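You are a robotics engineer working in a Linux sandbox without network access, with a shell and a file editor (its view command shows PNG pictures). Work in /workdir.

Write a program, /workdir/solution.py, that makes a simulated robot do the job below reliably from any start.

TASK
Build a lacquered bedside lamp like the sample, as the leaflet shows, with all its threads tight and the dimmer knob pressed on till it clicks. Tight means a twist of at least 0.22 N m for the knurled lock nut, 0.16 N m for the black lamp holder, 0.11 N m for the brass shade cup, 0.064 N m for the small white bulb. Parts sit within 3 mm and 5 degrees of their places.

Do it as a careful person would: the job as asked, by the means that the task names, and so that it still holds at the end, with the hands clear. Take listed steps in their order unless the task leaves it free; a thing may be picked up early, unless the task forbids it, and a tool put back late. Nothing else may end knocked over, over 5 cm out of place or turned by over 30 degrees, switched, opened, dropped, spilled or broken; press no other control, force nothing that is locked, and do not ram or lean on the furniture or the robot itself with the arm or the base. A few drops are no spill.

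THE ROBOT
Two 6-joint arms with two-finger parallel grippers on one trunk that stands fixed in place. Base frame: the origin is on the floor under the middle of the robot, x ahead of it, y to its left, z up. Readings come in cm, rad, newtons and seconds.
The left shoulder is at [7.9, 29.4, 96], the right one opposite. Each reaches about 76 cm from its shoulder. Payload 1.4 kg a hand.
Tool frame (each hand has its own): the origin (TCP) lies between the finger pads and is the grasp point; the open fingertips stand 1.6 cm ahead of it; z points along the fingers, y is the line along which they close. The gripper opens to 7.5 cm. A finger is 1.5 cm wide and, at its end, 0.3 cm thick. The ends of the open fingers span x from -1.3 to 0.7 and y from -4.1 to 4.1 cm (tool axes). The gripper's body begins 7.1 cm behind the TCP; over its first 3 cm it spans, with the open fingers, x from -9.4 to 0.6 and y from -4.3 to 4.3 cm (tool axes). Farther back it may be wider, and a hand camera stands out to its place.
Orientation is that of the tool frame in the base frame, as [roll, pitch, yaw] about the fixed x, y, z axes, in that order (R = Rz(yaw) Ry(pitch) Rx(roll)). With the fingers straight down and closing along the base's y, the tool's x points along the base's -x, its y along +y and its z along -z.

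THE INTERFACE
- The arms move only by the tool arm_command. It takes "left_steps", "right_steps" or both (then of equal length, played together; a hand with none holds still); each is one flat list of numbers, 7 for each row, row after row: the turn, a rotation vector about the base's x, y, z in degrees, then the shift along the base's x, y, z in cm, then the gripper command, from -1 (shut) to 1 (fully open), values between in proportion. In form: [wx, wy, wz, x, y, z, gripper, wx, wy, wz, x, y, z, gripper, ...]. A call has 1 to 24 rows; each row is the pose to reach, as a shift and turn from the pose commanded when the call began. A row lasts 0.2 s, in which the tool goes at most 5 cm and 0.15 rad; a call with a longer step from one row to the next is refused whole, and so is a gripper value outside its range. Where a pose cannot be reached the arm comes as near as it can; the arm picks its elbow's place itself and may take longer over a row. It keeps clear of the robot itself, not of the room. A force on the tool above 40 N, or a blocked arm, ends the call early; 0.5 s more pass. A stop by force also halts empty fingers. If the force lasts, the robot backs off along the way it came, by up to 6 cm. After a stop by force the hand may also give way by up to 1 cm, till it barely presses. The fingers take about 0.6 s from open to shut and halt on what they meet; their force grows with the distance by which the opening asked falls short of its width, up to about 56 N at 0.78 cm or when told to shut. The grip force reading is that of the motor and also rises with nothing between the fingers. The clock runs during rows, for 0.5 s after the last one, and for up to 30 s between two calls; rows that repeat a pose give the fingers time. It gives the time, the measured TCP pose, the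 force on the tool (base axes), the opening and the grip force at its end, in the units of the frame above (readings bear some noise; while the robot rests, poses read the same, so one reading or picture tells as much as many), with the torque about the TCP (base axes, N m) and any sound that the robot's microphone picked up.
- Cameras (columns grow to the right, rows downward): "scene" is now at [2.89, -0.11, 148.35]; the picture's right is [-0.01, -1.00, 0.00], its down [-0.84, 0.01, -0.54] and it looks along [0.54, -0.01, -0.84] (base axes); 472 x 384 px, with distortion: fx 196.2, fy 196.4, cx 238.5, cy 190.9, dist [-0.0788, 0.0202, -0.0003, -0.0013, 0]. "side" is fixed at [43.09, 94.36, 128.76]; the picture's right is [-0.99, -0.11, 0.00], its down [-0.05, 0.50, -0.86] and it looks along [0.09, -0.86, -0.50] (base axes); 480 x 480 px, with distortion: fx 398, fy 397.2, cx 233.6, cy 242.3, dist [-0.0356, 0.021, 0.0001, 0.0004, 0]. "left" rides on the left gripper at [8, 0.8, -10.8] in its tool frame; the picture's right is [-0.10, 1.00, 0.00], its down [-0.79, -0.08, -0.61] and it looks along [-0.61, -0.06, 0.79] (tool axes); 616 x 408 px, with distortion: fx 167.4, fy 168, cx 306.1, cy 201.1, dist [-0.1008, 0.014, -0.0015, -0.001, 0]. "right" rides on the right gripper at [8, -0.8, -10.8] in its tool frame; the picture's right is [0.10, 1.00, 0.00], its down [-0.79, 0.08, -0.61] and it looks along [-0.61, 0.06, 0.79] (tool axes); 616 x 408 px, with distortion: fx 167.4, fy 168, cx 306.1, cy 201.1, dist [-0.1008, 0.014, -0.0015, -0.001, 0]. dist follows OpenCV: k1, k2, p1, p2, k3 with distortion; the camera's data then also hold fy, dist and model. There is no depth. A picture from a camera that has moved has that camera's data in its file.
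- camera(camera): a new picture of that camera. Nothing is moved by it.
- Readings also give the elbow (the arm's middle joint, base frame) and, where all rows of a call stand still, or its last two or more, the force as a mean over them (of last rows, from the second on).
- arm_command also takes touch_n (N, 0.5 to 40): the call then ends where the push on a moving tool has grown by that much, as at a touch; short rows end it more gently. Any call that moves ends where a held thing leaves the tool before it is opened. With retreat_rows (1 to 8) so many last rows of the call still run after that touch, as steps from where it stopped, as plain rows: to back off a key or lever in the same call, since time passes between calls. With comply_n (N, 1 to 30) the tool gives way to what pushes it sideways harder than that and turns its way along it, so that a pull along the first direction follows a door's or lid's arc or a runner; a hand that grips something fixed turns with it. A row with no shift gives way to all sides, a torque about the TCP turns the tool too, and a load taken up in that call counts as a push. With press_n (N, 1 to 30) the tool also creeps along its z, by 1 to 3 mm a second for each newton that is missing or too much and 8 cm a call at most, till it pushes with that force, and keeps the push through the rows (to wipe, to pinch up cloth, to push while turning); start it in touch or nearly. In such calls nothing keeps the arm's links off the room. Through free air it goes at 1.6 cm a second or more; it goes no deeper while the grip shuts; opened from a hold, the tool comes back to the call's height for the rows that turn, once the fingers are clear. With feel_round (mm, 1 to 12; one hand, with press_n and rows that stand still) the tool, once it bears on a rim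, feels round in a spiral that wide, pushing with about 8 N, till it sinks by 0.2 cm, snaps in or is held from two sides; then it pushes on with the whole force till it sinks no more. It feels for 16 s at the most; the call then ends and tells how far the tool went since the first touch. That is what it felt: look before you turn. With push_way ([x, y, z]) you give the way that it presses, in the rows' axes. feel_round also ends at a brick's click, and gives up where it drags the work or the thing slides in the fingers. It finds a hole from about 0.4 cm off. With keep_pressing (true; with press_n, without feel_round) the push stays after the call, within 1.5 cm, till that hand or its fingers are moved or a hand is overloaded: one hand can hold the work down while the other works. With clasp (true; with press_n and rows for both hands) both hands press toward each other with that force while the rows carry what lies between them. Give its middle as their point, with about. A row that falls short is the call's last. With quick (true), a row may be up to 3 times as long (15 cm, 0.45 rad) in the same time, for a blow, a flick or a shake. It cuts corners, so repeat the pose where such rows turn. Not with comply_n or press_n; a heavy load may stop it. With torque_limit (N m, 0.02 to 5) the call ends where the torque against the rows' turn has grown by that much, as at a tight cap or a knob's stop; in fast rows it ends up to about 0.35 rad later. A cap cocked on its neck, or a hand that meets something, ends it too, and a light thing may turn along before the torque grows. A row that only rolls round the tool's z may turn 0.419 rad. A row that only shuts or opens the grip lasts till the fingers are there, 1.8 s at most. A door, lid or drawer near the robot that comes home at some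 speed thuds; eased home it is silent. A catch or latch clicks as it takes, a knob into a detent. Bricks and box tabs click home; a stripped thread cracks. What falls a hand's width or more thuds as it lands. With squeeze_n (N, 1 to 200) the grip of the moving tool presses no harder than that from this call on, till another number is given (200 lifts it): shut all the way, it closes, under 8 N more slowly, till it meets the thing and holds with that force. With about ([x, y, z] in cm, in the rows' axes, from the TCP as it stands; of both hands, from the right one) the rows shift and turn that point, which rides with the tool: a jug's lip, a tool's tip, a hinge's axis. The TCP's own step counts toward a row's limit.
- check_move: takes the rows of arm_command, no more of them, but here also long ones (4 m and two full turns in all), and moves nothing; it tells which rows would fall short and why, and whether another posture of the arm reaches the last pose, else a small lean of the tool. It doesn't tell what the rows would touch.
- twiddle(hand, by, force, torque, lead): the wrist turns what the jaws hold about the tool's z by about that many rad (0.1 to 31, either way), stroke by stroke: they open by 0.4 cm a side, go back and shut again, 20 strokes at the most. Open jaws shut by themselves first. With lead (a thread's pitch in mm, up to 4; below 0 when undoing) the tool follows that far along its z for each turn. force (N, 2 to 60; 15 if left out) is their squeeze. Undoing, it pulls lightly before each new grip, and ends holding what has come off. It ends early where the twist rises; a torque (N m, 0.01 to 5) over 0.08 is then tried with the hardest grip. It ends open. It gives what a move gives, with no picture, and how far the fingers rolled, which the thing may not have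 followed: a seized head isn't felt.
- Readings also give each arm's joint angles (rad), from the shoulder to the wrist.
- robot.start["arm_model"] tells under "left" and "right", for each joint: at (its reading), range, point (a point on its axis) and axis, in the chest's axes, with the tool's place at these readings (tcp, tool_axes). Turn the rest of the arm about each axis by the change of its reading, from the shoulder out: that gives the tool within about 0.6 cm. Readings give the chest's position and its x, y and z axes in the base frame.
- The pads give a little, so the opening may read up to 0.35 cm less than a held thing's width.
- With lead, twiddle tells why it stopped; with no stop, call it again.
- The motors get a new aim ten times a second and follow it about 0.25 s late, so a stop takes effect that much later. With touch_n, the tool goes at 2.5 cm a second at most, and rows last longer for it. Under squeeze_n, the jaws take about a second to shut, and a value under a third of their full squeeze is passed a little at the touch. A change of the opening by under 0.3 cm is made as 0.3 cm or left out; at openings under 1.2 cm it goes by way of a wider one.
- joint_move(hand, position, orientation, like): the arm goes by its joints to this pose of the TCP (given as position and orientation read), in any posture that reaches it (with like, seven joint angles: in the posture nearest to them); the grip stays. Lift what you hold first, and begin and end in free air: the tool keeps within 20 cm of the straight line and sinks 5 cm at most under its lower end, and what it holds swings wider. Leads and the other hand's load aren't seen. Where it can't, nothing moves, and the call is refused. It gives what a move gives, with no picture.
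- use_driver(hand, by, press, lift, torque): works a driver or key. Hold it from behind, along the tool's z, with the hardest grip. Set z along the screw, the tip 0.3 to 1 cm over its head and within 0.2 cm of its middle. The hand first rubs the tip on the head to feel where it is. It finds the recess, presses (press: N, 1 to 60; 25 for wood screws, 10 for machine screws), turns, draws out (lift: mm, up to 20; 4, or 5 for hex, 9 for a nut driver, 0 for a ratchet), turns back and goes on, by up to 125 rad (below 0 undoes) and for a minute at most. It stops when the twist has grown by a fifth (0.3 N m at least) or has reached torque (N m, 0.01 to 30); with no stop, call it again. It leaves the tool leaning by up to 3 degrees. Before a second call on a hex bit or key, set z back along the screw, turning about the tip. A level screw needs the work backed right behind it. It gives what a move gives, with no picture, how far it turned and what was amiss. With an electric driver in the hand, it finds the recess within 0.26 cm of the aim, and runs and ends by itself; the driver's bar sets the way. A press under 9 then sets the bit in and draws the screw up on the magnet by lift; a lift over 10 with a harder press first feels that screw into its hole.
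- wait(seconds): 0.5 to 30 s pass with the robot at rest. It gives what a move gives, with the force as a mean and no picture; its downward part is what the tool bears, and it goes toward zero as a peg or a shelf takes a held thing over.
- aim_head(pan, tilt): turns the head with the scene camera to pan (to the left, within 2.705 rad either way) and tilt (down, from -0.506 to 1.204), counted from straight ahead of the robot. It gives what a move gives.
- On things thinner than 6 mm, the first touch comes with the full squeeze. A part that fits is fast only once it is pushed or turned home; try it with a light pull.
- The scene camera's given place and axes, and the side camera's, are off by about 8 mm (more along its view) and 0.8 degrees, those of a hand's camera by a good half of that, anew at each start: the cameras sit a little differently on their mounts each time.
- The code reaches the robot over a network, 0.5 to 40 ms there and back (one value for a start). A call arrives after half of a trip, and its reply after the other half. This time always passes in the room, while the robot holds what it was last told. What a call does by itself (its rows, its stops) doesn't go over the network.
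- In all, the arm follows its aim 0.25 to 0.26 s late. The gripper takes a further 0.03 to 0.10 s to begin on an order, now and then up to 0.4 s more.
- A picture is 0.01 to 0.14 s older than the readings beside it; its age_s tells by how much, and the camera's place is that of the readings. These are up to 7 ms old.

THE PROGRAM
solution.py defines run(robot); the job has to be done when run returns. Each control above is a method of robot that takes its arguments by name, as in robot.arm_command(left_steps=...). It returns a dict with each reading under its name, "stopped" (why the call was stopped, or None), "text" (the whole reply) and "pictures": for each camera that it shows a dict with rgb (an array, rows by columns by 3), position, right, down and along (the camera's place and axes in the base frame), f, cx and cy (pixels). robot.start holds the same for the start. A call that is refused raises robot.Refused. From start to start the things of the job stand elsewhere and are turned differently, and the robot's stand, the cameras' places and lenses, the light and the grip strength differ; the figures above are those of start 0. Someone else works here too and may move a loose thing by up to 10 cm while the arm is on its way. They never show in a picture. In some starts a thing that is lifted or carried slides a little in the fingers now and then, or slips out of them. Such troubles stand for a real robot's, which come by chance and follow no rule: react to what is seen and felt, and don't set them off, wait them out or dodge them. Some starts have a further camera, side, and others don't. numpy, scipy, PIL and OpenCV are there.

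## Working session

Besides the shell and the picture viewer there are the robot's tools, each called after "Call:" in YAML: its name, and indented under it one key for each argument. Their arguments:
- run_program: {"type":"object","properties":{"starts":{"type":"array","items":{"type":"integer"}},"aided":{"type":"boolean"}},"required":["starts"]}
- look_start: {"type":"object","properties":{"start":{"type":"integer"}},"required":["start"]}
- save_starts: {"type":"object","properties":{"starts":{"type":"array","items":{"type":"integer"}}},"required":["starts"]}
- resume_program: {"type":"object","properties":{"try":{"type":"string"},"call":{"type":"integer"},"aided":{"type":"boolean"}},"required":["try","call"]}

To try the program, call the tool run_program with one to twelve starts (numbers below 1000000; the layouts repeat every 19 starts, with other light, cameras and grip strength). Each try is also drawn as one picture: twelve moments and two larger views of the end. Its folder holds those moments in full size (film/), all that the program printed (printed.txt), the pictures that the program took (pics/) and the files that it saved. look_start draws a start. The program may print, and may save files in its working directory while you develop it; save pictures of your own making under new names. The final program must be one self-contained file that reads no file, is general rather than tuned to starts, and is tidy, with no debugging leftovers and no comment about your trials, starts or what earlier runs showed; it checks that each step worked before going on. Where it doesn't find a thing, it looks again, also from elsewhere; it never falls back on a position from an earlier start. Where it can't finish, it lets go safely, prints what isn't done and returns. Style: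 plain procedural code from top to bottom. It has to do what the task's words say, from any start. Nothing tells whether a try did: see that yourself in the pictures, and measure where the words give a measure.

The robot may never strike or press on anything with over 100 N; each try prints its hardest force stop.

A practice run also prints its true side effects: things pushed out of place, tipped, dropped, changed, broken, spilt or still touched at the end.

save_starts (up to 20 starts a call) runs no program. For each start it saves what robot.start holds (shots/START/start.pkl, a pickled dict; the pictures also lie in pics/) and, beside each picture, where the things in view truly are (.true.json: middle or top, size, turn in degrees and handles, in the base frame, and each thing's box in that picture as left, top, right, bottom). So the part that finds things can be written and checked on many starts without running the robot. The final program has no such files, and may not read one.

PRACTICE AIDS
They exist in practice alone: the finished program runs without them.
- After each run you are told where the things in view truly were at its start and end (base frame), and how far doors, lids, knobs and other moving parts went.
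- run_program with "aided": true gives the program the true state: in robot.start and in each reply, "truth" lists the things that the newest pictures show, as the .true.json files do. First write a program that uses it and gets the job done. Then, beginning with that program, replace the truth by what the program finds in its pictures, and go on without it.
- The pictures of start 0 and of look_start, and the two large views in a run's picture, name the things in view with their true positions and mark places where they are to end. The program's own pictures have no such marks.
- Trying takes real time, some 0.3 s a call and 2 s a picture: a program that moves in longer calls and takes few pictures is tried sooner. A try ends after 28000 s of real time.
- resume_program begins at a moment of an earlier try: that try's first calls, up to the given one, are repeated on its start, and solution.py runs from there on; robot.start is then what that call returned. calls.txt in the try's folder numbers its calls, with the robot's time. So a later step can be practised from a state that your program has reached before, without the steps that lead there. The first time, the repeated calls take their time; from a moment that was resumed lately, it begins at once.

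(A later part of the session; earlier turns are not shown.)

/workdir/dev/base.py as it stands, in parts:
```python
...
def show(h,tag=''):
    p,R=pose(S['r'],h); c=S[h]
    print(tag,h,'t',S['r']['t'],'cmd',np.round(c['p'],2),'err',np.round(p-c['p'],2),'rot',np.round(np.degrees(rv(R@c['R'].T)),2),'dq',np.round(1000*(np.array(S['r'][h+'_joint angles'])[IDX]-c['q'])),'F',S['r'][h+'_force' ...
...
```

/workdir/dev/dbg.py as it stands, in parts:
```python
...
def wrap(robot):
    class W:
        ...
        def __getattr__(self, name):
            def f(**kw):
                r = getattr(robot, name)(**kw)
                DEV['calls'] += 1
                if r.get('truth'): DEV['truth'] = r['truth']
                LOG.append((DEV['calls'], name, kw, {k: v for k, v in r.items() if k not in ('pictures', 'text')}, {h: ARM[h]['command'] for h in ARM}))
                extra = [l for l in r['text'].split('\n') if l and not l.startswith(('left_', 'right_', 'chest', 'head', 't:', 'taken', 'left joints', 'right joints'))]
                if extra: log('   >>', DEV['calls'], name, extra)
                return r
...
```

Call:
run_program:
  starts: [0,2,3,6,7,10]
  aided: true

```text
start 0: the program ran to its end; ended at 1166 s after 714 calls; force stops 0; side effects: none; picture: runs/022_start0/film.png
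truly, at the start (base frame, cm): red cone middle [37.6, 9.6, 74.9], turned 43.0 degrees; yellow disc middle [44.5, 44.5, 74.4], turned -46.0 degrees; green bead middle [68.5, 36.2, 74.9], turned -47.0 degrees; brass spacer middle [56.9, 34.2, 74.4], turned 66.0 degrees; black vase middle [54.0, 25.7, 75.6], turned -28.0 degrees; brass spacer middle [52.7, 41.0, 74.4], turned 56.0 degrees; red bead middle [44.0, 21.2, 74.9], turned -10.0 degrees; yellow disc middle [40.2, 31.5, 74.4], turned -21.0 degrees; blue bead middle [66.5, 44.6, 74.9], turned -105.0 degrees; green neck middle [68.5, 10.5, 74.7], turned 16.0 degrees; amber lamp shade middle [55.9, -27.6, 77.9], turned -107.0 degrees; black shade crown middle [59.2, -13.8, 75.0], turned 63.0 degrees; knurled lock nut middle [43.4, -3.7, 74.4], turned 81.0 degrees; black lamp holder middle [52.7, -37.5, 75.7], turned 28.0 degrees; brass shade cup middle [67.4, -3.2, 74.7], turned -7.0 degrees; small white bulb middle [44.3, -37.1, 75.3], turned -118.0 degrees
truly, at the end (base frame, cm): red cone middle [37.6, 9.6, 74.9], turned 43.0 degrees; yellow disc middle [44.5, 44.5, 74.4], turned -46.0 degrees; green bead middle [68.5, 36.2, 74.9], turned -47.0 degrees; brass spacer middle [56.9, 34.2, 74.4], turned 66.0 degrees; black vase middle [54.0, 25.7, 75.6], turned -28.0 degrees; brass spacer middle [52.7, 41.0, 74.4], turned 56.0 degrees; red bead middle [44.0, 21.2, 74.9], turned -10.0 degrees; yellow disc middle [40.2, 31.5, 74.4], turned -21.0 degrees; blue bead middle [66.5, 44.6, 74.9], turned -105.0 degrees; green neck middle [68.5, 10.5, 74.7], turned 16.0 degrees; amber lamp shade middle [54.7, 5.5, 98.3], turned -74.0 degrees; black shade crown middle [54.6, 5.6, 102.5], turned 82.0 degrees; knurled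 lock nut middle [43.4, -3.7, 74.4], turned 81.0 degrees; black lamp holder middle [54.6, 5.5, 94.5], turned 61.0 degrees; brass shade cup middle [54.6, 5.5, 94.7], turned -17.0 degrees; small white bulb middle [54.6, 5.5, 97.6], turned -139.0 degrees
TROUBLE knob stopped in row 3 (right hand): the arm was blocked (hand on something outside); the commanded pose is now the measured one
   tight -28 [0.   0.   0.06 0.03 0.03 0.04 0.02 0.03 0.12 0.15 0.2  0.2  0.25 0.25] [([54.8, 5.4, 94.5], 81.0, 0)]
   tight 7 [ 0.    0.   -0.01  0.12  0.17  0.17  0.17  0.2   0.21] [([54.8, 5.4, 94.7], 9.0, 0)]
   tight -7 [ 0.    0.    0.02  0.06  0.05  0.11  0.08 -0.    0.12  0.13  0.44  0.45] [([54.7, 5.5, 97.6], -137.0, 0)]

start 2: the program ran to its end; ended at 405 s after 205 calls; force stops 0; side effects: none; picture: runs/022_start2/film.png
truly, at the start (base frame, cm): red cone middle [34.8, 1.8, 74.9], turned 88.0 degrees; yellow disc middle [34.5, 37.1, 74.4], turned 24.0 degrees; green bead middle [35.6, 17.1, 74.9], turned 88.0 degrees; brass spacer middle [41.8, 34.4, 74.4], turned -40.0 degrees; black vase middle [45.2, 26.0, 75.6], turned 72.0 degrees; brass spacer middle [61.7, 15.9, 74.4], turned -135.0 degrees; red bead middle [61.1, 9.6, 74.9], turned 167.0 degrees; yellow disc middle [41.7, 45.7, 74.4], turned -113.0 degrees; blue bead middle [53.1, 24.0, 74.9], turned 150.0 degrees; green neck middle [45.0, -45.2, 74.7], turned -171.0 degrees; amber lamp shade middle [53.7, -29.9, 77.9], turned -12.0 degrees; black shade crown middle [35.7, -15.4, 75.0], turned 176.0 degrees; knurled lock nut middle [37.8, -5.1, 74.4], turned -130.0 degrees; black lamp holder middle [48.6, 14.0, 75.7], turned 2.0 degrees; brass shade cup middle [51.1, -17.4, 74.7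], turned 172.0 degrees; small white bulb middle [35.9, -24.9, 75.3], turned 99.0 degrees
truly, at the end (base frame, cm): red cone middle [34.8, 1.8, 74.9], turned 88.0 degrees; yellow disc middle [34.5, 37.1, 74.4], turned 24.0 degrees; green bead middle [35.6, 17.1, 74.9], turned 88.0 degrees; brass spacer middle [41.8, 34.4, 74.4], turned -40.0 degrees; black vase middle [45.2, 26.0, 75.6], turned 72.0 degrees; brass spacer middle [61.7, 15.9, 74.4], turned -135.0 degrees; red bead middle [61.1, 9.6, 74.9], turned 167.0 degrees; yellow disc middle [41.7, 45.7, 74.4], turned -113.0 degrees; blue bead middle [53.1, 24.0, 74.9], turned 150.0 degrees; green neck middle [45.0, -45.2, 74.7], turned -171.0 degrees; amber lamp shade middle [53.7, -29.9, 77.9], turned -12.0 degrees; black shade crown middle [35.7, -15.4, 75.0], turned 176.0 degrees; knurled lock nut middle [37.8, -5.1, 74.4], turned -130.0 degrees; black lamp holder middle [49.0, -1.8, 94.5], turned -26.0 degrees; brass shade cup middle [51.1, -17.4, 74.7], turned 172.0 degrees; small white bulb middle [35.9, -24.9, 75.3], turned 99.0 degrees
TROUBLE knob stopped in row 3 (right hand): the arm was blocked (hand on something outside); the commanded pose is now the measured one
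   tight 21 [0.   0.   0.18 0.24 0.27 0.27] [([49.0, -1.8, 94.5], -26.0, 0)]
TROUBLE holder the lamp is not where it was

start 3: the program ran to its end; ended at 411 s after 201 calls; force stops 0; side effects: none; picture: runs/022_start3/film.png
truly, at the start (base frame, cm): red cone middle [35.3, -9.8, 74.9], turned 69.0 degrees; yellow disc middle [50.2, 38.7, 74.4], turned 113.0 degrees; green bead middle [43.0, 30.1, 74.9], turned 33.0 degrees; brass spacer middle [39.1, 15.6, 74.4], turned 180.0 degrees; black vase middle [34.4, 3.5, 75.6], turned -111.0 degrees; brass spacer middle [37.4, 10.9, 74.4], turned 76.0 degrees; red bead middle [61.1, 47.6, 74.9], turned 88.0 degrees; yellow disc middle [51.6, 22.3, 74.4], turned -150.0 degrees; blue bead middle [34.7, 39.0, 74.9], turned -107.0 degrees; green neck middle [62.9, -31.3, 74.7], turned 114.0 degrees; amber lamp shade middle [54.8, -29.4, 77.9], turned -79.0 degrees; black shade crown middle [49.3, 12.4, 75.0], turned -82.0 degrees; knurled lock nut middle [29.2, -20.7, 74.4], turned -18.0 degrees; black lamp holder middle [46.3, -33.6, 75.7], turned 156.0 degrees; brass shade cup middle [36.5, -18.5, 74.7], turned 92.0 degrees; small white bulb middle [48.8, -11.7, 75.3], turned -31.0 degrees
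truly, at the end (base frame, cm): red cone middle [35.3, -9.8, 74.9], turned 69.0 degrees; yellow disc middle [50.2, 38.7, 74.4], turned 113.0 degrees; green bead middle [43.0, 30.1, 74.9], turned 33.0 degrees; brass spacer middle [39.1, 15.6, 74.4], turned 180.0 degrees; black vase middle [34.4, 3.5, 75.6], turned -111.0 degrees; brass spacer middle [37.4, 10.9, 74.4], turned 76.0 degrees; red bead middle [61.1, 47.6, 74.9], turned 88.0 degrees; yellow disc middle [51.6, 22.3, 74.4], turned -150.0 degrees; blue bead middle [34.7, 39.0, 74.9], turned -107.0 degrees; green neck middle [62.9, -31.3, 74.7], turned 114.0 degrees; amber lamp shade middle [54.8, -29.4, 77.9], turned -79.0 degrees; black shade crown middle [49.3, 12.4, 75.0], turned -82.0 degrees; knurled lock nut middle [29.2, -20.7, 74.4], turned -18.0 degrees; black lamp holder middle [47.8, 0.0, 94.5], turned 142.0 degrees; brass shade cup middle [36.5, -18.5, 74.7], turned 92.0 degrees; small white bulb middle [48.8, -11.7, 75.3], turned -31.0 degrees
TROUBLE knob stopped in row 3 (left hand): the arm was blocked (hand on something outside); the commanded pose is now the measured one
   tight 15 [0.   0.   0.11 0.11 0.18 0.21 0.33 0.31] [([47.8, 0.0, 94.5], 141.0, 0)]
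TROUBLE holder the lamp is not where it was

start 6: the program ran to its end; ended at 1254 s after 771 calls; force stops 0; side effects: none; picture: runs/022_start6/film.png
truly, at the start (base frame, cm): red cone middle [29.6, 8.8, 74.9], turned -36.0 degrees; yellow disc middle [28.3, 29.1, 74.4], turned -65.0 degrees; green bead middle [50.2, 17.5, 74.9], turned -133.0 degrees; brass spacer middle [29.8, 49.8, 74.4], turned 106.0 degrees; black vase middle [41.8, 18.0, 75.6], turned 150.0 degrees; brass spacer middle [47.8, 29.9, 74.4], turned 29.0 degrees; red bead middle [38.6, 34.4, 74.9], turned 18.0 degrees; yellow disc middle [32.5, 21.4, 74.4], turned 94.0 degrees; blue bead middle [54.6, 33.9, 74.9], turned -41.0 degrees; green neck middle [41.5, -10.7, 74.7], turned -98.0 degrees; amber lamp shade middle [30.9, -14.1, 77.9], turned 2.0 degrees; black shade crown middle [60.8, 3.6, 75.0], turned -81.0 degrees; knurled lock nut middle [61.4, -21.0, 74.4], turned 103.0 degrees; black lamp holder middle [28.4, -1.4, 75.7], turned -32.0 degrees; brass shade cup middle [50.4, -28.6, 74.7], turned 99.0 degrees; small white bulb middle [55.6, -8.1, 75.3], turned -126.0 degrees
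truly, at the end (base frame, cm): red cone middle [29.6, 8.8, 74.9], turned -36.0 degrees; yellow disc middle [28.3, 29.1, 74.4], turned -65.0 degrees; green bead middle [50.2, 17.5, 74.9], turned -133.0 degrees; brass spacer middle [29.8, 49.8, 74.4], turned 106.0 degrees; black vase middle [41.8, 18.0, 75.6], turned 150.0 degrees; brass spacer middle [47.8, 29.9, 74.4], turned 29.0 degrees; red bead middle [38.6, 34.4, 74.9], turned 18.0 degrees; yellow disc middle [32.5, 21.4, 74.4], turned 94.0 degrees; blue bead middle [54.6, 33.9, 74.9], turned -41.0 degrees; green neck middle [41.5, -10.7, 74.7], turned -98.0 degrees; amber lamp shade middle [42.9, 4.4, 98.3], turned 29.0 degrees; black shade crown middle [60.8, 3.6, 75.0], turned -81.0 degrees; knurled lock nut middle [61.4, -21.0, 74.4], turned 103.0 degrees; black lamp holder middle [42.9, 4.5, 94.5], turned -42.0 degrees; brass shade cup middle [42.9, 4.5, 94.7], turned 120.0 degrees; small white bulb middle [42.9, 4.5, 97.6], turned -153.0 degrees
TROUBLE knob the left arm fell short of its place
   tight 21 [0.   0.   0.21 0.22 0.26 0.28] [([43.1, 4.9, 94.5], -20.0, 0)]
   tight 20 [0.   0.   0.17 0.25 0.15 0.26 0.26] [([43.2, 4.7, 94.7], 138.0, 0)]
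   tight -1 [0.   0.   0.03 0.09 0.12 0.12 0.16 0.12 0.17 0.12 0.11 0.37 0.3 ] [([43.2, 4.5, 97.6], -146.0, 0)]
TROUBLE crown the crown is not where it was

start 7: the program ran to its end; ended at 411 s after 211 calls; force stops 0; side effects: none; picture: runs/022_start7/film.png
truly, at the start (base frame, cm): red cone middle [38.2, 4.0, 74.9], turned -169.0 degrees; yellow disc middle [31.7, 27.9, 74.4], turned -86.0 degrees; green bead middle [49.9, 37.4, 74.9], turned -111.0 degrees; brass spacer middle [33.2, 43.6, 74.4], turned -129.0 degrees; black vase middle [42.0, 54.7, 75.6], turned -143.0 degrees; brass spacer middle [65.5, 6.6, 74.4], turned -81.0 degrees; red bead middle [37.5, 14.6, 74.9], turned -144.0 degrees; yellow disc middle [59.9, 19.3, 74.4], turned 12.0 degrees; blue bead middle [58.5, 33.7, 74.9], turned -90.0 degrees; green neck middle [43.8, -8.1, 74.7], turned -2.0 degrees; amber lamp shade middle [35.3, -14.6, 77.9], turned -173.0 degrees; black shade crown middle [43.2, 23.1, 75.0], turned -113.0 degrees; knurled lock nut middle [64.6, -15.6, 74.4], turned 13.0 degrees; black lamp holder middle [61.5, -0.4, 75.7], turned 29.0 degrees; brass shade cup middle [50.8, -16.3, 74.7], turned 155.0 degrees; small white bulb middle [40.1, -20.1, 75.3], turned 80.0 degrees
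truly, at the end (base frame, cm): red cone middle [38.2, 4.0, 74.9], turned -169.0 degrees; yellow disc middle [31.7, 27.9, 74.4], turned -86.0 degrees; green bead middle [49.9, 37.4, 74.9], turned -111.0 degrees; brass spacer middle [33.2, 43.6, 74.4], turned -129.0 degrees; black vase middle [42.0, 54.7, 75.6], turned -143.0 degrees; brass spacer middle [65.5, 6.6, 74.4], turned -81.0 degrees; red bead middle [37.5, 14.6, 74.9], turned -144.0 degrees; yellow disc middle [59.9, 19.3, 74.4], turned 12.0 degrees; blue bead middle [58.5, 33.7, 74.9], turned -90.0 degrees; green neck middle [43.8, -8.1, 74.7], turned -2.0 degrees; amber lamp shade middle [35.3, -14.6, 77.9], turned -173.0 degrees; black shade crown middle [43.2, 23.1, 75.0], turned -113.0 degrees; knurled lock nut middle [64.6, -15.6, 74.4], turned 13.0 degrees; black lamp holder middle [49.9, 2.1, 94.5], turned 82.0 degrees; brass shade cup middle [50.8, -16.3, 74.7], turned 155.0 degrees; small white bulb middle [40.1, -20.1, 75.3], turned 80.0 degrees
TROUBLE knob stopped in row 3 (right hand): the arm was blocked (hand on something outside); the commanded pose is now the measured one
   tight 0 [0.   0.   0.12 0.14 0.13 0.17 0.13 0.14 0.21 0.21 0.2  0.27 0.26] [([49.9, 2.1, 94.5], 82.0, 0)]
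TROUBLE holder the lamp is not where it was

start 10: the program ran to its end; ended at 428 s after 225 calls; force stops 0; side effects: none; picture: runs/022_start10/film.png
truly, at the start (base frame, cm): red cone middle [51.5, 16.4, 74.9], turned -64.0 degrees; yellow disc middle [34.0, 34.1, 74.4], turned -5.0 degrees; green bead middle [35.5, 44.9, 74.9], turned 138.0 degrees; brass spacer middle [32.1, 10.1, 74.4], turned 105.0 degrees; black vase middle [52.9, 46.8, 75.6], turned -146.0 degrees; brass spacer middle [30.8, 21.1, 74.4], turned 137.0 degrees; red bead middle [37.7, 9.3, 74.9], turned 83.0 degrees; yellow disc middle [39.1, 23.1, 74.4], turned 75.0 degrees; blue bead middle [63.9, 36.2, 74.9], turned -95.0 degrees; green neck middle [64.3, -4.0, 74.7], turned 13.0 degrees; amber lamp shade middle [49.4, -21.6, 77.9], turned -26.0 degrees; black shade crown middle [59.0, -18.8, 75.0], turned -66.0 degrees; knurled lock nut middle [39.3, -1.7, 74.4], turned -6.0 degrees; black lamp holder middle [47.5, -41.0, 75.7], turned -40.0 degrees; brass shade cup middle [35.1, -11.5, 74.7], turned 99.0 degrees; small white bulb middle [42.0, -26.6, 75.3], turned 74.0 degrees
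truly, at the end (base frame, cm): red cone middle [51.5, 16.4, 74.9], turned -64.0 degrees; yellow disc middle [34.0, 34.1, 74.4], turned -5.0 degrees; green bead middle [35.5, 44.9, 74.9], turned 138.0 degrees; brass spacer middle [32.1, 10.1, 74.4], turned 105.0 degrees; black vase middle [52.9, 46.8, 75.6], turned -146.0 degrees; brass spacer middle [30.8, 21.1, 74.4], turned 137.0 degrees; red bead middle [37.7, 9.3, 74.9], turned 83.0 degrees; yellow disc middle [39.1, 23.1, 74.4], turned 75.0 degrees; blue bead middle [63.9, 36.2, 74.9], turned -95.0 degrees; green neck middle [64.3, -4.0, 74.7], turned 13.0 degrees; amber lamp shade middle [49.4, -21.6, 77.9], turned -26.0 degrees; black shade crown middle [59.0, -18.8, 75.0], turned -66.0 degrees; knurled lock nut middle [39.3, -1.7, 74.4], turned -6.0 degrees; black lamp holder middle [48.5, -3.1, 94.5], turned -24.0 degrees; brass shade cup middle [35.1, -11.5, 74.7], turned 99.0 degrees; small white bulb middle [42.0, -26.6, 75.3], turned 74.0 degrees
TROUBLE knob stopped in row 3 (left hand): the arm was blocked (hand on something outside); the commanded pose is now the measured one
   tight 18 [0.   0.   0.12 0.13 0.22 0.25 0.26] [([48.5, -3.1, 94.5], -24.0, 0)]
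TROUBLE holder the lamp is not where it was
```

```bash
cd /workdir && grep -v "settle\|via\|watch" runs/022_start0/full.txt | cut -c1-260 | sed -n 1,140p
```

```text
31 == checkpoint survey call 31 t 52.2 real 155
31 missing []
41   pin 0.29 [-4.6   0.08  2.5 ]
41   pin [-4.6   0.08  2.5 ] [None, None, None, None]
41   plan knob 15 (0.2, 'right', 48, 36.37)
43   hover (0.59, 36) [ 0.04 -0.  ] 1.0
45   low (0.62, 28) [ 0.04 -0.  ]
49   gripped True 1.9 36.8 [0.77 0.   1.57] [-0.75  0.   -0.66]
51   lifted None 1.9 [0. 0. 0. 0. 0. 0.]
60   over None (0.92, 28) (0.46, 6) (0.73, 29) [ 0.03 -0.    0.03  0.    0.   -0.  ] [50.28  4.45 77.14] 0.35 [-0.01 -0.01]
64    truth [] [{'centre': [52.7, -37.5, 75.7], 'yaw': 28.0, 'tilt': 0, 'foot_top_z': [74.0, 77.4]}]
66   sunk [0.12 0.13 0.01] 29.77 []
68   sunk [0.1  0.13 0.23] 24.35 []
70   rest [0.1  0.1  0.01] 24.63 []
74   placed None [0. 0. 0.] [54.91  4.39 74.  ] 0.94 []
81    press 4 [1.5, 1.8, 4.0] [-0.18  0.33  0.49  2.2  -1.23  1.17] [50.19  4.34 77.73] []
83    press 7 [0.2, 0.4, 7.0] [ 0.43  2.43  0.78  3.56 -3.51  1.28] [50.13  4.3  77.58] []
85    press 10 [1.6, 1.8, 9.8] [-0.13  3.32  4.3   1.82 -5.55  0.81] [50.02  4.26 77.42] []
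86    >> 86 arm_command ['heard: snap']
87    press 13 [0.0, 0.3, 12.3] [ 2.43  5.38  4.15 16.94  1.08  1.9 ] [49.85  3.93 77.13] []
89    press 16 [-1.9, -1.4, 15.7] [-0.41  6.09  4.21 20.14 -3.28  0.42] [49.75  3.93 77.04] []
91    press 19 [0.1, 0.5, 18.4] [ 0.54  6.89 12.41 18.37 -5.49 -0.58] [49.54  3.74 76.74] []
93    press 22 [-1.3, -0.7, 20.0] [ 0.77  8.49 12.2  21.3  -6.34 -0.02] [49.48  3.7  76.62] []
95    press 25 [-0.6, -1.4, 23.5] [ 1.23 15.    9.54 32.13  0.78  0.22] [49.31  3.43 76.21] []
97    press 28 [0.8, 0.5, 23.9] [ 1.62 20.15 10.76 38.1  -0.11 -0.1 ] [49.14  3.25 75.84] []
98    >> 98 arm_command ['stops so far: 1', 'stopped in row 3 (right hand): the arm was blocked (hand on something outside); the commanded pose is now the measured one']
99    >> 99 joint_move ['stops so far: 1']
100    >> 100 joint_move ['stops so far: 1']
100 TROUBLE knob stopped in row 3 (right hand): the arm was blocked (hand on something outside); the commanded pose is now the measured one
100   plan holder 11 (0.0, 'right', 44, -9.87)
101    >> 101 arm_command ['stops so far: 1']
102    >> 102 arm_command ['stops so far: 1']
103   hover (0.66, 46) [0.03 0.02] 1.0
104    >> 104 arm_command ['stops so far: 1']
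105   low (0.69, 15) [0.03 0.02]
106    >> 106 arm_command ['stops so far: 1']
107    >> 107 arm_command ['stops so far: 1']
108    >> 108 arm_command ['stops so far: 1']
109    >> 109 arm_command ['stops so far: 1']
109   gripped True 2.96 37.9 [0.98 0.   1.73] [-0.7   0.   -0.72]
110    >> 110 arm_command ['stops so far: 1']
111   lifted (0.95, 11) 2.96 [-0.  0. -0.  0. -0. -0.]
112    >> 112 arm_command ['stops so far: 1']
113    >> 113 arm_command ['stops so far: 1']
114    >> 114 arm_command ['stops so far: 1']
115    >> 115 arm_command ['stops so far: 1']
116    >> 116 arm_command ['stops so far: 1']
117    >> 117 arm_command ['stops so far: 1']
119   over (0.79, 18) (0.88, 34) (0.82, 27) (0.78, 17) [-0.04 -0.    0.03  0.    0.    0.  ] [54.88  4.43 93.5 ] 0.19 [0.01 0.  ]
120    >> 120 arm_command ['stops so far: 1']
121    >> 121 arm_command ['stops so far: 1']
122    >> 122 arm_command ['stops so far: 1']
123    >> 123 arm_command ['stops so far: 1']
124    >> 124 arm_command ['stops so far: 1']
125    >> 125 arm_command ['stops so far: 1']
126    >> 126 arm_command ['stops so far: 1']
126    truth [{'centre': [55.0, 5.0, 95.9], 'yaw': 72.0, 'tilt': 0, 'foot_top_z': [94.1, 97.6]}] [{'centre': [55.0, 5.0, 95.9], 'yaw': 72.0, 'tilt': 0, 'foot_top_z': [94.1, 97.6]}]
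127    >> 127 arm_command ['stops so far: 1']
128   sunk [0.   0.03 0.23] 22.49 [([55.0, 5.0, 95.0], 72.0, 1)]
129    >> 129 arm_command ['stops so far: 1']
130   sunk [-0.01  0.06  0.35] 22.9 [([55.0, 5.0, 94.9], 72.0, 0)]
131    >> 131 arm_command ['stops so far: 1']
132   rest [-0.01  0.06  0.06] 18.69 [([55.0, 5.0, 94.9], 72.0, 0)]
133    >> 133 arm_command ['stops so far: 1']
134    >> 134 arm_command ['stops so far: 1']
135   turned [-0.    0.05  0.37] [([55.0, 5.0, 94.9], 37.0, 0)]
136    >> 136 arm_command ['stops so far: 1']
137   pulled 0.23 [([55.0, 5.0, 94.9], 37.0, 0)]
138    >> 138 arm_command ['stops so far: 1']
139    >> 139 arm_command ['stops so far: 1']
140    >> 140 arm_command ['stops so far: 1']
141    >> 141 arm_command ['stops so far: 1']
142    >> 142 arm_command ['stops so far: 1']
143    >> 143 arm_command ['stops so far: 1']
143    stroke 259.1 994.0 [-0.04 -0.02 -0.24] 3.11 0.15 
144    >> 144 arm_command ['stops so far: 1']
145    >> 145 arm_command ['stops so far: 1']
145    stroke 269.4 886.0 [-0.01 -0.05 -0.24] 2.99 0.19 
146    >> 146 arm_command ['stops so far: 1']
147    >> 147 arm_command ['stops so far: 1']
147    stroke 279.2 778.0 [-0.02 -0.05 -0.28] 3.01 0.21 
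148    >> 148 arm_command ['stops so far: 1']
149    >> 149 arm_command ['stops so far: 1']
149    stroke 289.0 670.0 [ 0.01 -0.05 -0.29] 3.01 0.18 
150    >> 150 arm_command ['stops so far: 1']
151    >> 151 arm_command ['stops so far: 1']
151    stroke 298.8 562.0 [-0.02 -0.1  -0.38] 2.99 0.2 
152    >> 152 arm_command ['stops so far: 1']
153    >> 153 arm_command ['stops so far: 1']
153    stroke 309.3 454.0 [-0.05 -0.05 -0.4 ] 2.99 0.22 
154    >> 154 arm_command ['stops so far: 1']
155    >> 155 arm_command ['stops so far: 1']
155    stroke 319.3 346.0 [-0.06 -0.1  -0.4 ] 3.03 0.21 
156    >> 156 arm_command ['stops so far: 1']
157    >> 157 arm_command ['stops so far: 1']
157    stroke 329.3 238.0 [-0.03 -0.06 -0.38] 3.06 0.19 
158    >> 158 arm_command ['stops so far: 1']
159    >> 159 arm_command ['stops so far: 1']
159    stroke 339.6 130.0 [-0.04 -0.03 -0.4 ] 3.01 0.18 
160    >> 160 arm_command ['stops so far: 1']
161    >> 161 arm_command ['stops so far: 1']
161    stroke 347.4 22.0 [-0.02  0.   -0.38] 2.98 0.11 
162    >> 162 arm_command ['stops so far: 1']
163    >> 163 arm_command ['stops so far: 1']
164    >> 164 arm_command ['stops so far: 1']
165    >> 165 arm_command ['stops so far: 1']
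166    >> 166 arm_command ['stops so far: 1']
167    >> 167 arm_command ['stops so far: 1']
168    >> 168 arm_command ['stops so far: 1']
169    >> 169 arm_command ['stops so far: 1']
170    >> 170 arm_command ['stops so far: 1']
171    >> 171 arm_command ['stops so far: 1']
171    free [0.08 0.1  0.06 0.06 0.06 0.1  0.12 0.12 0.08]
172    >> 172 arm_command ['stops so far: 1']
173    >> 173 arm_command ['stops so far: 1']
174    >> 174 arm_command ['stops so far: 1']
175    >> 175 arm_command ['stops so far: 1']
176    >> 176 arm_command ['stops so far: 1']
177    >> 177 arm_command ['stops so far: 1']
178    >> 178 arm_command ['stops so far: 1']
179    >> 179 arm_command ['stops so far: 1']
180    >> 180 arm_command ['stops so far: 1']
181    >> 181 arm_command ['stops so far: 1']
182    >> 182 arm_command ['stops so far: 1']
183    >> 183 arm_command ['stops so far: 1']
184    >> 184 arm_command ['stops so far: 1']
185    tight -28 [0.   0.   0.06 0.03 0.03 0.04 0.02 0.03 0.12 0.15 0.2  0.2  0.25 0.25] [([54.8, 5.4, 94.5], 81.0, 0)]
186    >> 186 arm_command ['stops so far: 1']
187    >> 187 arm_command ['stops so far: 1']
188    >> 188 arm_command ['stops so far: 1']
189    >> 189 arm_command ['stops so far: 1']
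190    >> 190 arm_command ['stops so far: 1']
191   lamp [54.67  4.79 74.  ] {'cone 0': (np.float64(0.8196252313882508), 36), 'disc 1': (np.float64(0.8004105487399025), 36), 'green bead 2': (np.float64(0.8657074372687892), 36), 'spacer 3': (np.float64(0.5931476275827113), 36), 'vase 4': (np.float64(0.8063
191 == checkpoint holder call 191 t 391.1 real 533
191   plan cup 12 (0.4, 'right', 48, 23.02)
192    >> 192 arm_command ['stops so far: 1']
193   hover (0.49, 36) [0.05 0.05] 0.95
194    >> 194 arm_command ['stops so far: 1']
195   low (0.56, 36) [0.04 0.07]
196    >> 196 arm_command ['stops so far: 1']
```

View /workdir/runs/022_start0/film.png

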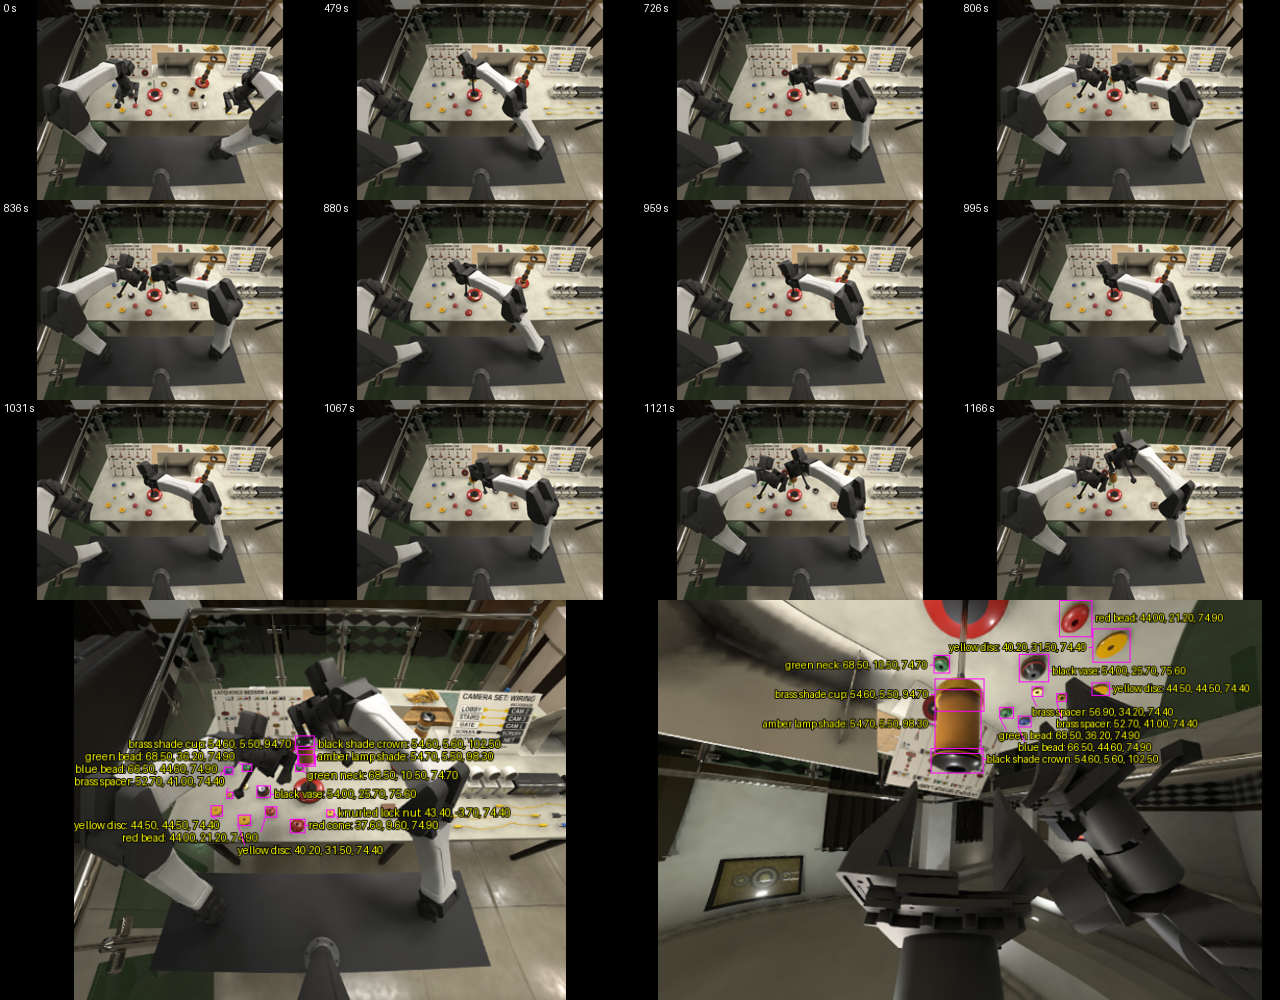

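```bash
cd /workdir && sed -i "s/'taken', 'left joints'/'taken', 'stops so far', 'left joints'/" dev/dbg.py && cat > dev/show.sh <<'E'
#!/bin/bash
# show.sh RUN [from] [to]
grep -v "settle\|via\|  watch\|\['stops so far: [0-9]*'\]$" /workdir/runs/$1/full.txt | awk -v a=${2:-0} -v b=${3:-99999} '$1>=a && $1<=b' | sed 's/np.float64//g; s/\(\.[0-9][0-9]\)[0-9]\{3,\}/\1/g' | cut -c1-${W:-200}
E
chmod +x dev/show.sh; dev/show.sh 022_start0 191
```

```text
191   lamp [54.67  4.79 74.  ] {'cone 0': ((0.81), 36), 'disc 1': ((0.80), 36), 'green bead 2': ((0.86), 36), 'spacer 3': ((0.59), 36), 'vase 4': ((0.80), 29), 'spacer 5': ((0.84), 15), 'red bead 6': 
191 == checkpoint holder call 191 t 391.1 real 533
191   plan cup 12 (0.4, 'right', 48, 23.02)
193   hover (0.49, 36) [0.05 0.05] 0.95
195   low (0.56, 36) [0.04 0.07]
207   gripped True 5.64 36.1 [0.76 0.   1.59] [-0.74  0.   -0.67]
209   lifted (0.7, 26) 5.64 [-0.05 -0.01 -0.04  0.   -0.   -0.  ]
216   over (0.46, 19) (0.83, 34) (0.5, 20) (0.82, 14) [-0.05  0.   -0.05  0.   -0.01 -0.  ] [54.65  4.83 96.2 ] 0.24 [0.02 0.02]
233   over (0.5, 19) (0.85, 34) (0.52, 20) (0.85, 11) [-0.09  0.01 -0.08  0.   -0.01 -0.  ] [54.68  4.86 96.2 ] 0.29 [ 0.01 -0.01]
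240    truth [{'centre': [54.9, 5.5, 97.6], 'yaw': 4.0, 'tilt': 2, 'foot_top_z': [96.7, 98.4]}] [{'centre': [54.8, 5.4, 94.5], 'yaw': 81.0, 'tilt': 0, 'foot_top_z': [92.8, 96.2]}]
242   sunk [0.02 0.07 0.92] 16.6 [([54.8, 5.5, 95.9], 4.0, 0)]
244   rest [ 0.08  0.08 -0.91] 25.18 [([54.8, 5.4, 95.3], 3.0, 0)]
246   rest [ 0.08  0.08 -0.88] 36.22 [([54.8, 5.4, 95.3], 3.0, 0)]
249   turned [0.07 0.11 1.64] [([54.8, 5.4, 95.3], -32.0, 0)]
251   pulled 0.16 [([54.8, 5.4, 95.3], -33.0, 0)]
258    stroke 491.7 454.0 [-0.06 -0.07 -0.13] 5.61 0.19 [([54.8, 5.4, 95.2], -125.0, 0)]
262    stroke 501.9 346.0 [-0.06 -0.08 -0.07] 5.87 0.13 [([54.8, 5.3, 95.2], 143.0, 0)]
266    stroke 512.0 238.0 [-0.13 -0.08 -0.1 ] 5.59 0.17 [([54.8, 5.3, 95.1], 55.0, 0)]
270    stroke 522.3 130.0 [-0.09 -0.08  0.02] 5.81 0.13 [([54.8, 5.3, 95.1], -43.0, 0)]
274    stroke 530.4 22.0 [-0.05 -0.06  0.04] 5.87 0.14 [([54.8, 5.3, 95.1], -58.0, 0)]
285    free [0.13 0.09 0.09 0.04 0.08 0.08 0.11 0.08 0.13]
297    window [ 0.    0.    0.03  0.    0.06  0.05  0.02  0.03  0.01  0.01 -0.   -0.02] [([54.8, 5.3, 95.0], -125.0, 0)]
310    window [ 0.    0.    0.02  0.05  0.04  0.02 -0.01  0.03  0.02  0.05  0.02 -0.03] [([54.8, 5.3, 95.0], 167.0, 0)]
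322    window [ 0.    0.    0.    0.01  0.03  0.01 -0.01  0.04  0.02  0.01  0.03] [([54.8, 5.3, 94.9], 98.0, 0)]
334    window [ 0.    0.    0.02  0.    0.04 -0.01  0.03  0.02  0.03  0.    0.  ] [([54.8, 5.3, 94.9], 29.0, 0)]
347    window [ 0.    0.    0.04  0.01  0.04  0.04 -0.03  0.02  0.05 -0.01  0.01  0.02] [([54.8, 5.3, 94.9], -39.0, 0)]
360    window [0.   0.   0.02 0.04 0.01 0.05 0.03 0.03 0.03 0.01 0.03 0.  ] [([54.8, 5.3, 94.8], -110.0, 0)]
372    window [ 0.    0.   -0.03  0.04  0.02  0.03  0.01  0.02  0.03  0.03  0.06] [([54.8, 5.3, 94.8], -179.0, 0)]
385    window [ 0.    0.   -0.01  0.03  0.03  0.03  0.    0.06  0.07  0.03 -0.   -0.01] [([54.8, 5.3, 94.7], 111.0, 0)]
400    window [0.   0.   0.03 0.04 0.05 0.03 0.04 0.01 0.05 0.05 0.06 0.03 0.03 0.01] [([54.8, 5.4, 94.7], 32.0, 0)]
410    tight 7 [ 0.    0.   -0.01  0.12  0.17  0.17  0.17  0.2   0.21] [([54.8, 5.4, 94.7], 9.0, 0)]
412     over 0.2 [([54.8, 5.4, 94.7], 7.0, 0)]
414     over 0.24 [([54.8, 5.4, 94.7], 5.0, 0)]
416     over 0.2 [([54.8, 5.4, 94.7], 2.0, 0)]
418     over 0.25 [([54.8, 5.4, 94.7], 1.0, 0)]
420     over 0.23 [([54.8, 5.4, 94.7], -2.0, 0)]
422     over 0.26 [([54.8, 5.3, 94.7], -3.0, 0)]
424     over 0.3 [([54.8, 5.3, 94.7], -5.0, 0)]
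426     over 0.3 [([54.8, 5.3, 94.7], -7.0, 0)]
428     over 0.33 [([54.8, 5.3, 94.7], -9.0, 0)]
430     over 0.33 [([54.8, 5.3, 94.7], -11.0, 0)]
432     over 0.32 [([54.8, 5.3, 94.7], -13.0, 0)]
439   lamp [54.66  4.77 74.  ] {'cone 0': ((0.81), 36), 'disc 1': ((0.75), 36), 'green bead 2': ((0.83), 36), 'spacer 3': ((0.57), 36), 'vase 4': ((0.86), 29), 'spacer 5': ((0.88), 15), 'red bead 6': 
439 == checkpoint cup call 439 t 748.5 real 967
439   plan bulb 13 (0.5, 'right', -16, -28.0)
442   bulb 2.1 [ 44.81 -38.19  75.3 ] (array([ 44.46, -37.73,  75.3 ]), -20.0)
444   low None [0. 0.]
450   gripped True 2.58 20.9 [3.3  0.   2.02] [-0.96  0.   -0.28]
452   lifted (0.68, 37) 2.58 [-0.21 -0.01  0.02  0.    0.01 -0.01]
460   over (0.54, 35) (0.85, 34) (0.47, 37) None [-0.2  -0.02 -0.01  0.01  0.01 -0.02] [54.67  4.79 96.2 ] 0.27 [-0.    0.01]
468    truth [{'centre': [54.7, 5.4, 99.8], 'yaw': -135.0, 'tilt': 2, 'foot_top_z': [96.9, 102.6]}] [{'centre': [54.8, 5.3, 94.5], 'yaw': 65.0, 'tilt': 0, 'foot_top_z': [92.8, 96.2]}]
470   sunk [-0.04  0.07  0.2 ] 25.31 [([54.8, 5.4, 98.8], -135.0, 1)]
472   sunk [ 0.02 -0.03  0.2 ] 24.74 [([54.8, 5.4, 98.8], -135.0, 1)]
474   sunk [ 0.   -0.05  0.17] 24.45 [([54.8, 5.4, 98.8], -135.0, 1)]
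478   over (0.57, 36) (0.8, 34) (0.53, 38) None [-0.21 -0.02 -0.01  0.01  0.02 -0.03] [54.67  4.8  96.2 ] 0.07 [-0.    0.01]
479    truth [{'centre': [54.7, 5.5, 99.7], 'yaw': -134.0, 'tilt': 2, 'foot_top_z': [96.9, 102.6]}] [{'centre': [54.8, 5.3, 94.5], 'yaw': 65.0, 'tilt': 0, 'foot_top_z': [92.8, 96.2]}]
481   sunk [ 0.05 -0.08  0.12] 25.82 [([54.7, 5.5, 98.9], -134.0, 1)]
483   sunk [ 0.07 -0.13  0.13] 25.32 [([54.7, 5.5, 98.9], -134.0, 1)]
485   sunk [ 0.05 -0.12  0.19] 24.24 [([54.8, 5.4, 98.8], -134.0, 1)]
489   over (0.51, 36) (0.83, 34) (0.5, 39) None [-0.21 -0.03  0.    0.01  0.03 -0.03] [54.67  4.8  96.2 ] 0.17 [0.   0.01]
490    truth [{'centre': [54.8, 5.3, 99.6], 'yaw': -135.0, 'tilt': 1, 'foot_top_z': [96.8, 102.4]}] [{'centre': [54.8, 5.3, 94.5], 'yaw': 65.0, 'tilt': 0, 'foot_top_z': [92.8, 96.2]}]
492   sunk [-0.   0.1  0.2] 25.17 [([54.8, 5.3, 98.8], -135.0, 1)]
494   sunk [0.03 0.05 0.52] 19.42 [([54.8, 5.3, 98.4], -134.0, 0)]
496   rest [ 0.05  0.03 -1.11] 31.7 [([54.8, 5.3, 98.4], -134.0, 0)]
499   turned [-0.04  0.08  0.61] [([54.8, 5.3, 98.4], -169.0, 0)]
501   pulled 0.13 [([54.8, 5.3, 98.4], -169.0, 0)]
508    stroke 858.7 454.0 [-0.02  0.   -0.16] 2.6 0.21 [([54.8, 5.3, 98.3], 83.0, 0)]
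512    stroke 869.6 346.0 [-0.07 -0.02 -0.2 ] 2.62 0.17 [([54.8, 5.3, 98.2], -25.0, 0)]
516    stroke 879.9 238.0 [-0.01 -0.05 -0.15] 2.62 0.17 [([54.8, 5.3, 98.2], -135.0, 0)]
520    stroke 890.4 130.0 [-0.08 -0.02 -0.27] 2.58 0.14 [([54.8, 5.3, 98.1], 118.0, 0)]
531    free [0.1  0.12 0.06 0.09 0.09 0.12 0.07 0.12 0.13]
542    window [ 0.    0.    0.02  0.02 -0.    0.    0.01 -0.01 -0.02 -0.02 -0.  ] [([54.8, 5.3, 98.0], 47.0, 0)]
554    window [ 0.    0.    0.01  0.03  0.03 -0.01 -0.03 -0.03  0.02  0.01  0.02] [([54.8, 5.3, 98.0], -24.0, 0)]
566    window [ 0.    0.   -0.04  0.   -0.02  0.02 -0.01  0.01 -0.02  0.03 -0.01] [([54.8, 5.3, 97.9], -95.0, 0)]
578    window [ 0.    0.    0.03  0.    0.03  0.01 -0.   -0.02 -0.01  0.02  0.01] [([54.8, 5.3, 97.8], -166.0, 0)]
591    window [ 0.    0.    0.07 -0.    0.01 -0.02 -0.    0.01 -0.01 -0.01  0.01 -0.01] [([54.8, 5.3, 97.8], 119.0, 0)]
603    window [ 0.    0.   -0.01 -0.01  0.02  0.04  0.   -0.    0.04  0.01 -0.02] [([54.8, 5.3, 97.7], 48.0, 0)]
616    window [ 0.    0.    0.05 -0.01  0.02  0.01  0.02  0.01 -0.02 -0.03  0.   -0.01] [([54.8, 5.3, 97.7], -26.0, 0)]
628    window [ 0.    0.    0.01  0.02  0.03  0.04 -0.03 -0.02  0.03  0.03 -0.  ] [([54.8, 5.3, 97.6], -97.0, 0)]
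641    tight -7 [ 0.    0.    0.02  0.06  0.05  0.11  0.08 -0.    0.12  0.13  0.44  0.45] [([54.7, 5.5, 97.6], -137.0, 0)]
643     over 0.54 [([54.6, 5.5, 97.6], -139.0, 0)]
650   lamp [54.52  4.96 74.  ] {'cone 0': ((0.82), 36), 'disc 1': ((0.80), 36), 'green bead 2': ((0.85), 36), 'spacer 3': ((0.56), 36), 'vase 4': ((0.82), 29), 'spacer 5': ((0.88), 15), 'red bead 6': 
650 == checkpoint bulb call 650 t 1076.5 real 1291
650   plan shade 14 (0.73, 'right', 52, 2.19)
652   hover (0.66, 36) [-0.01  0.03] 1.0
654   low (0.67, 36) [-0.02  0.02]
660   gripped True 4.91 20.8 [3.26 0.   3.54] [-0.78  0.   -0.62]
662   lifted (0.71, 19) 4.91 [-0.08  0.01 -0.01 -0.    0.    0.  ]
670   over (0.6, 12) (0.84, 34) (0.42, 9) None [-0.1   0.01  0.02 -0.    0.    0.  ] [54.51  4.97 95.37] 0.12 [0.01 0.01]
674    truth [{'centre': [54.7, 5.5, 100.2], 'yaw': -74.0, 'tilt': 0, 'foot_top_z': [96.3, 104.1]}, {'centre': [59.2, -13.8, 75.0], 'yaw': 63.0, 'tilt': 0, 'foot_top_z': [74.0, 76.1]}, {'centre': [54.
676   sunk [0.02 0.01 0.59] 17.81 [([54.7, 5.5, 98.7], -74.0, 1)]
678   rest [ 0.04  0.04 -0.11] 25.55 [([54.8, 5.6, 98.3], -74.0, 2)]
680   rest [ 0.    0.04 -0.13] 23.15 [([54.8, 5.6, 98.3], -74.0, 2)]
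682   rest [-0.01  0.03 -0.13] 23.58 [([54.8, 5.6, 98.3], -74.0, 2)]
686   placed (0.66, 12) [-0. -0. -0.] [54.52  4.98 74.  ] 1.0 [{'centre': [54.7, 5.5, 98.3], 'yaw': -74.0, 'tilt': 0, 'foot_top_z': [94.4, 102.2]}, {'centre': [59.2, -13.8, 75.0], 'yaw': 63.0, 'tilt':
686 == checkpoint shade call 686 t 1125.3 real 1340
686   plan crown 16 (2.25, 'right', 48, 16.48)
689   hover (0.55, 36) [0.12 0.08] 0.76
691   low (0.52, 36) [0.18 0.08]
697   gripped True 5.63 33.0 [0.99 0.   1.78] [-0.74  0.   -0.67]
699   lifted (0.62, 27) 5.63 [ 0.01 -0.    0.01 -0.   -0.    0.  ]
705   over None (0.89, 34) (0.36, 15) None [ 0.01  0.01 -0.   -0.   -0.    0.  ] [ 54.53   5.   102.2 ] 0.26 [0.01 0.  ]
706    truth [{'centre': [54.4, 5.4, 104.1], 'yaw': 82.0, 'tilt': 1, 'foot_top_z': [103.1, 105.2]}] [{'centre': [54.6, 5.5, 94.5], 'yaw': 61.0, 'tilt': 0, 'foot_top_z': [92.8, 96.2]}]
708   sunk [-0.04 -0.1   0.56] 19.96 [([54.6, 5.6, 102.6], 82.0, 2)]
710   rest [-0.05 -0.17  0.21] 19.68 [([54.6, 5.6, 102.6], 82.0, 2)]
714   placed None [0. 0. 0.] [54.52  4.99 74.  ] 0.0 [{'centre': [54.6, 5.6, 102.5], 'yaw': 82.0, 'tilt': 0, 'foot_top_z': [101.5, 103.6]}]
714 == checkpoint crown call 714 t 1165.8 real 1377
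```

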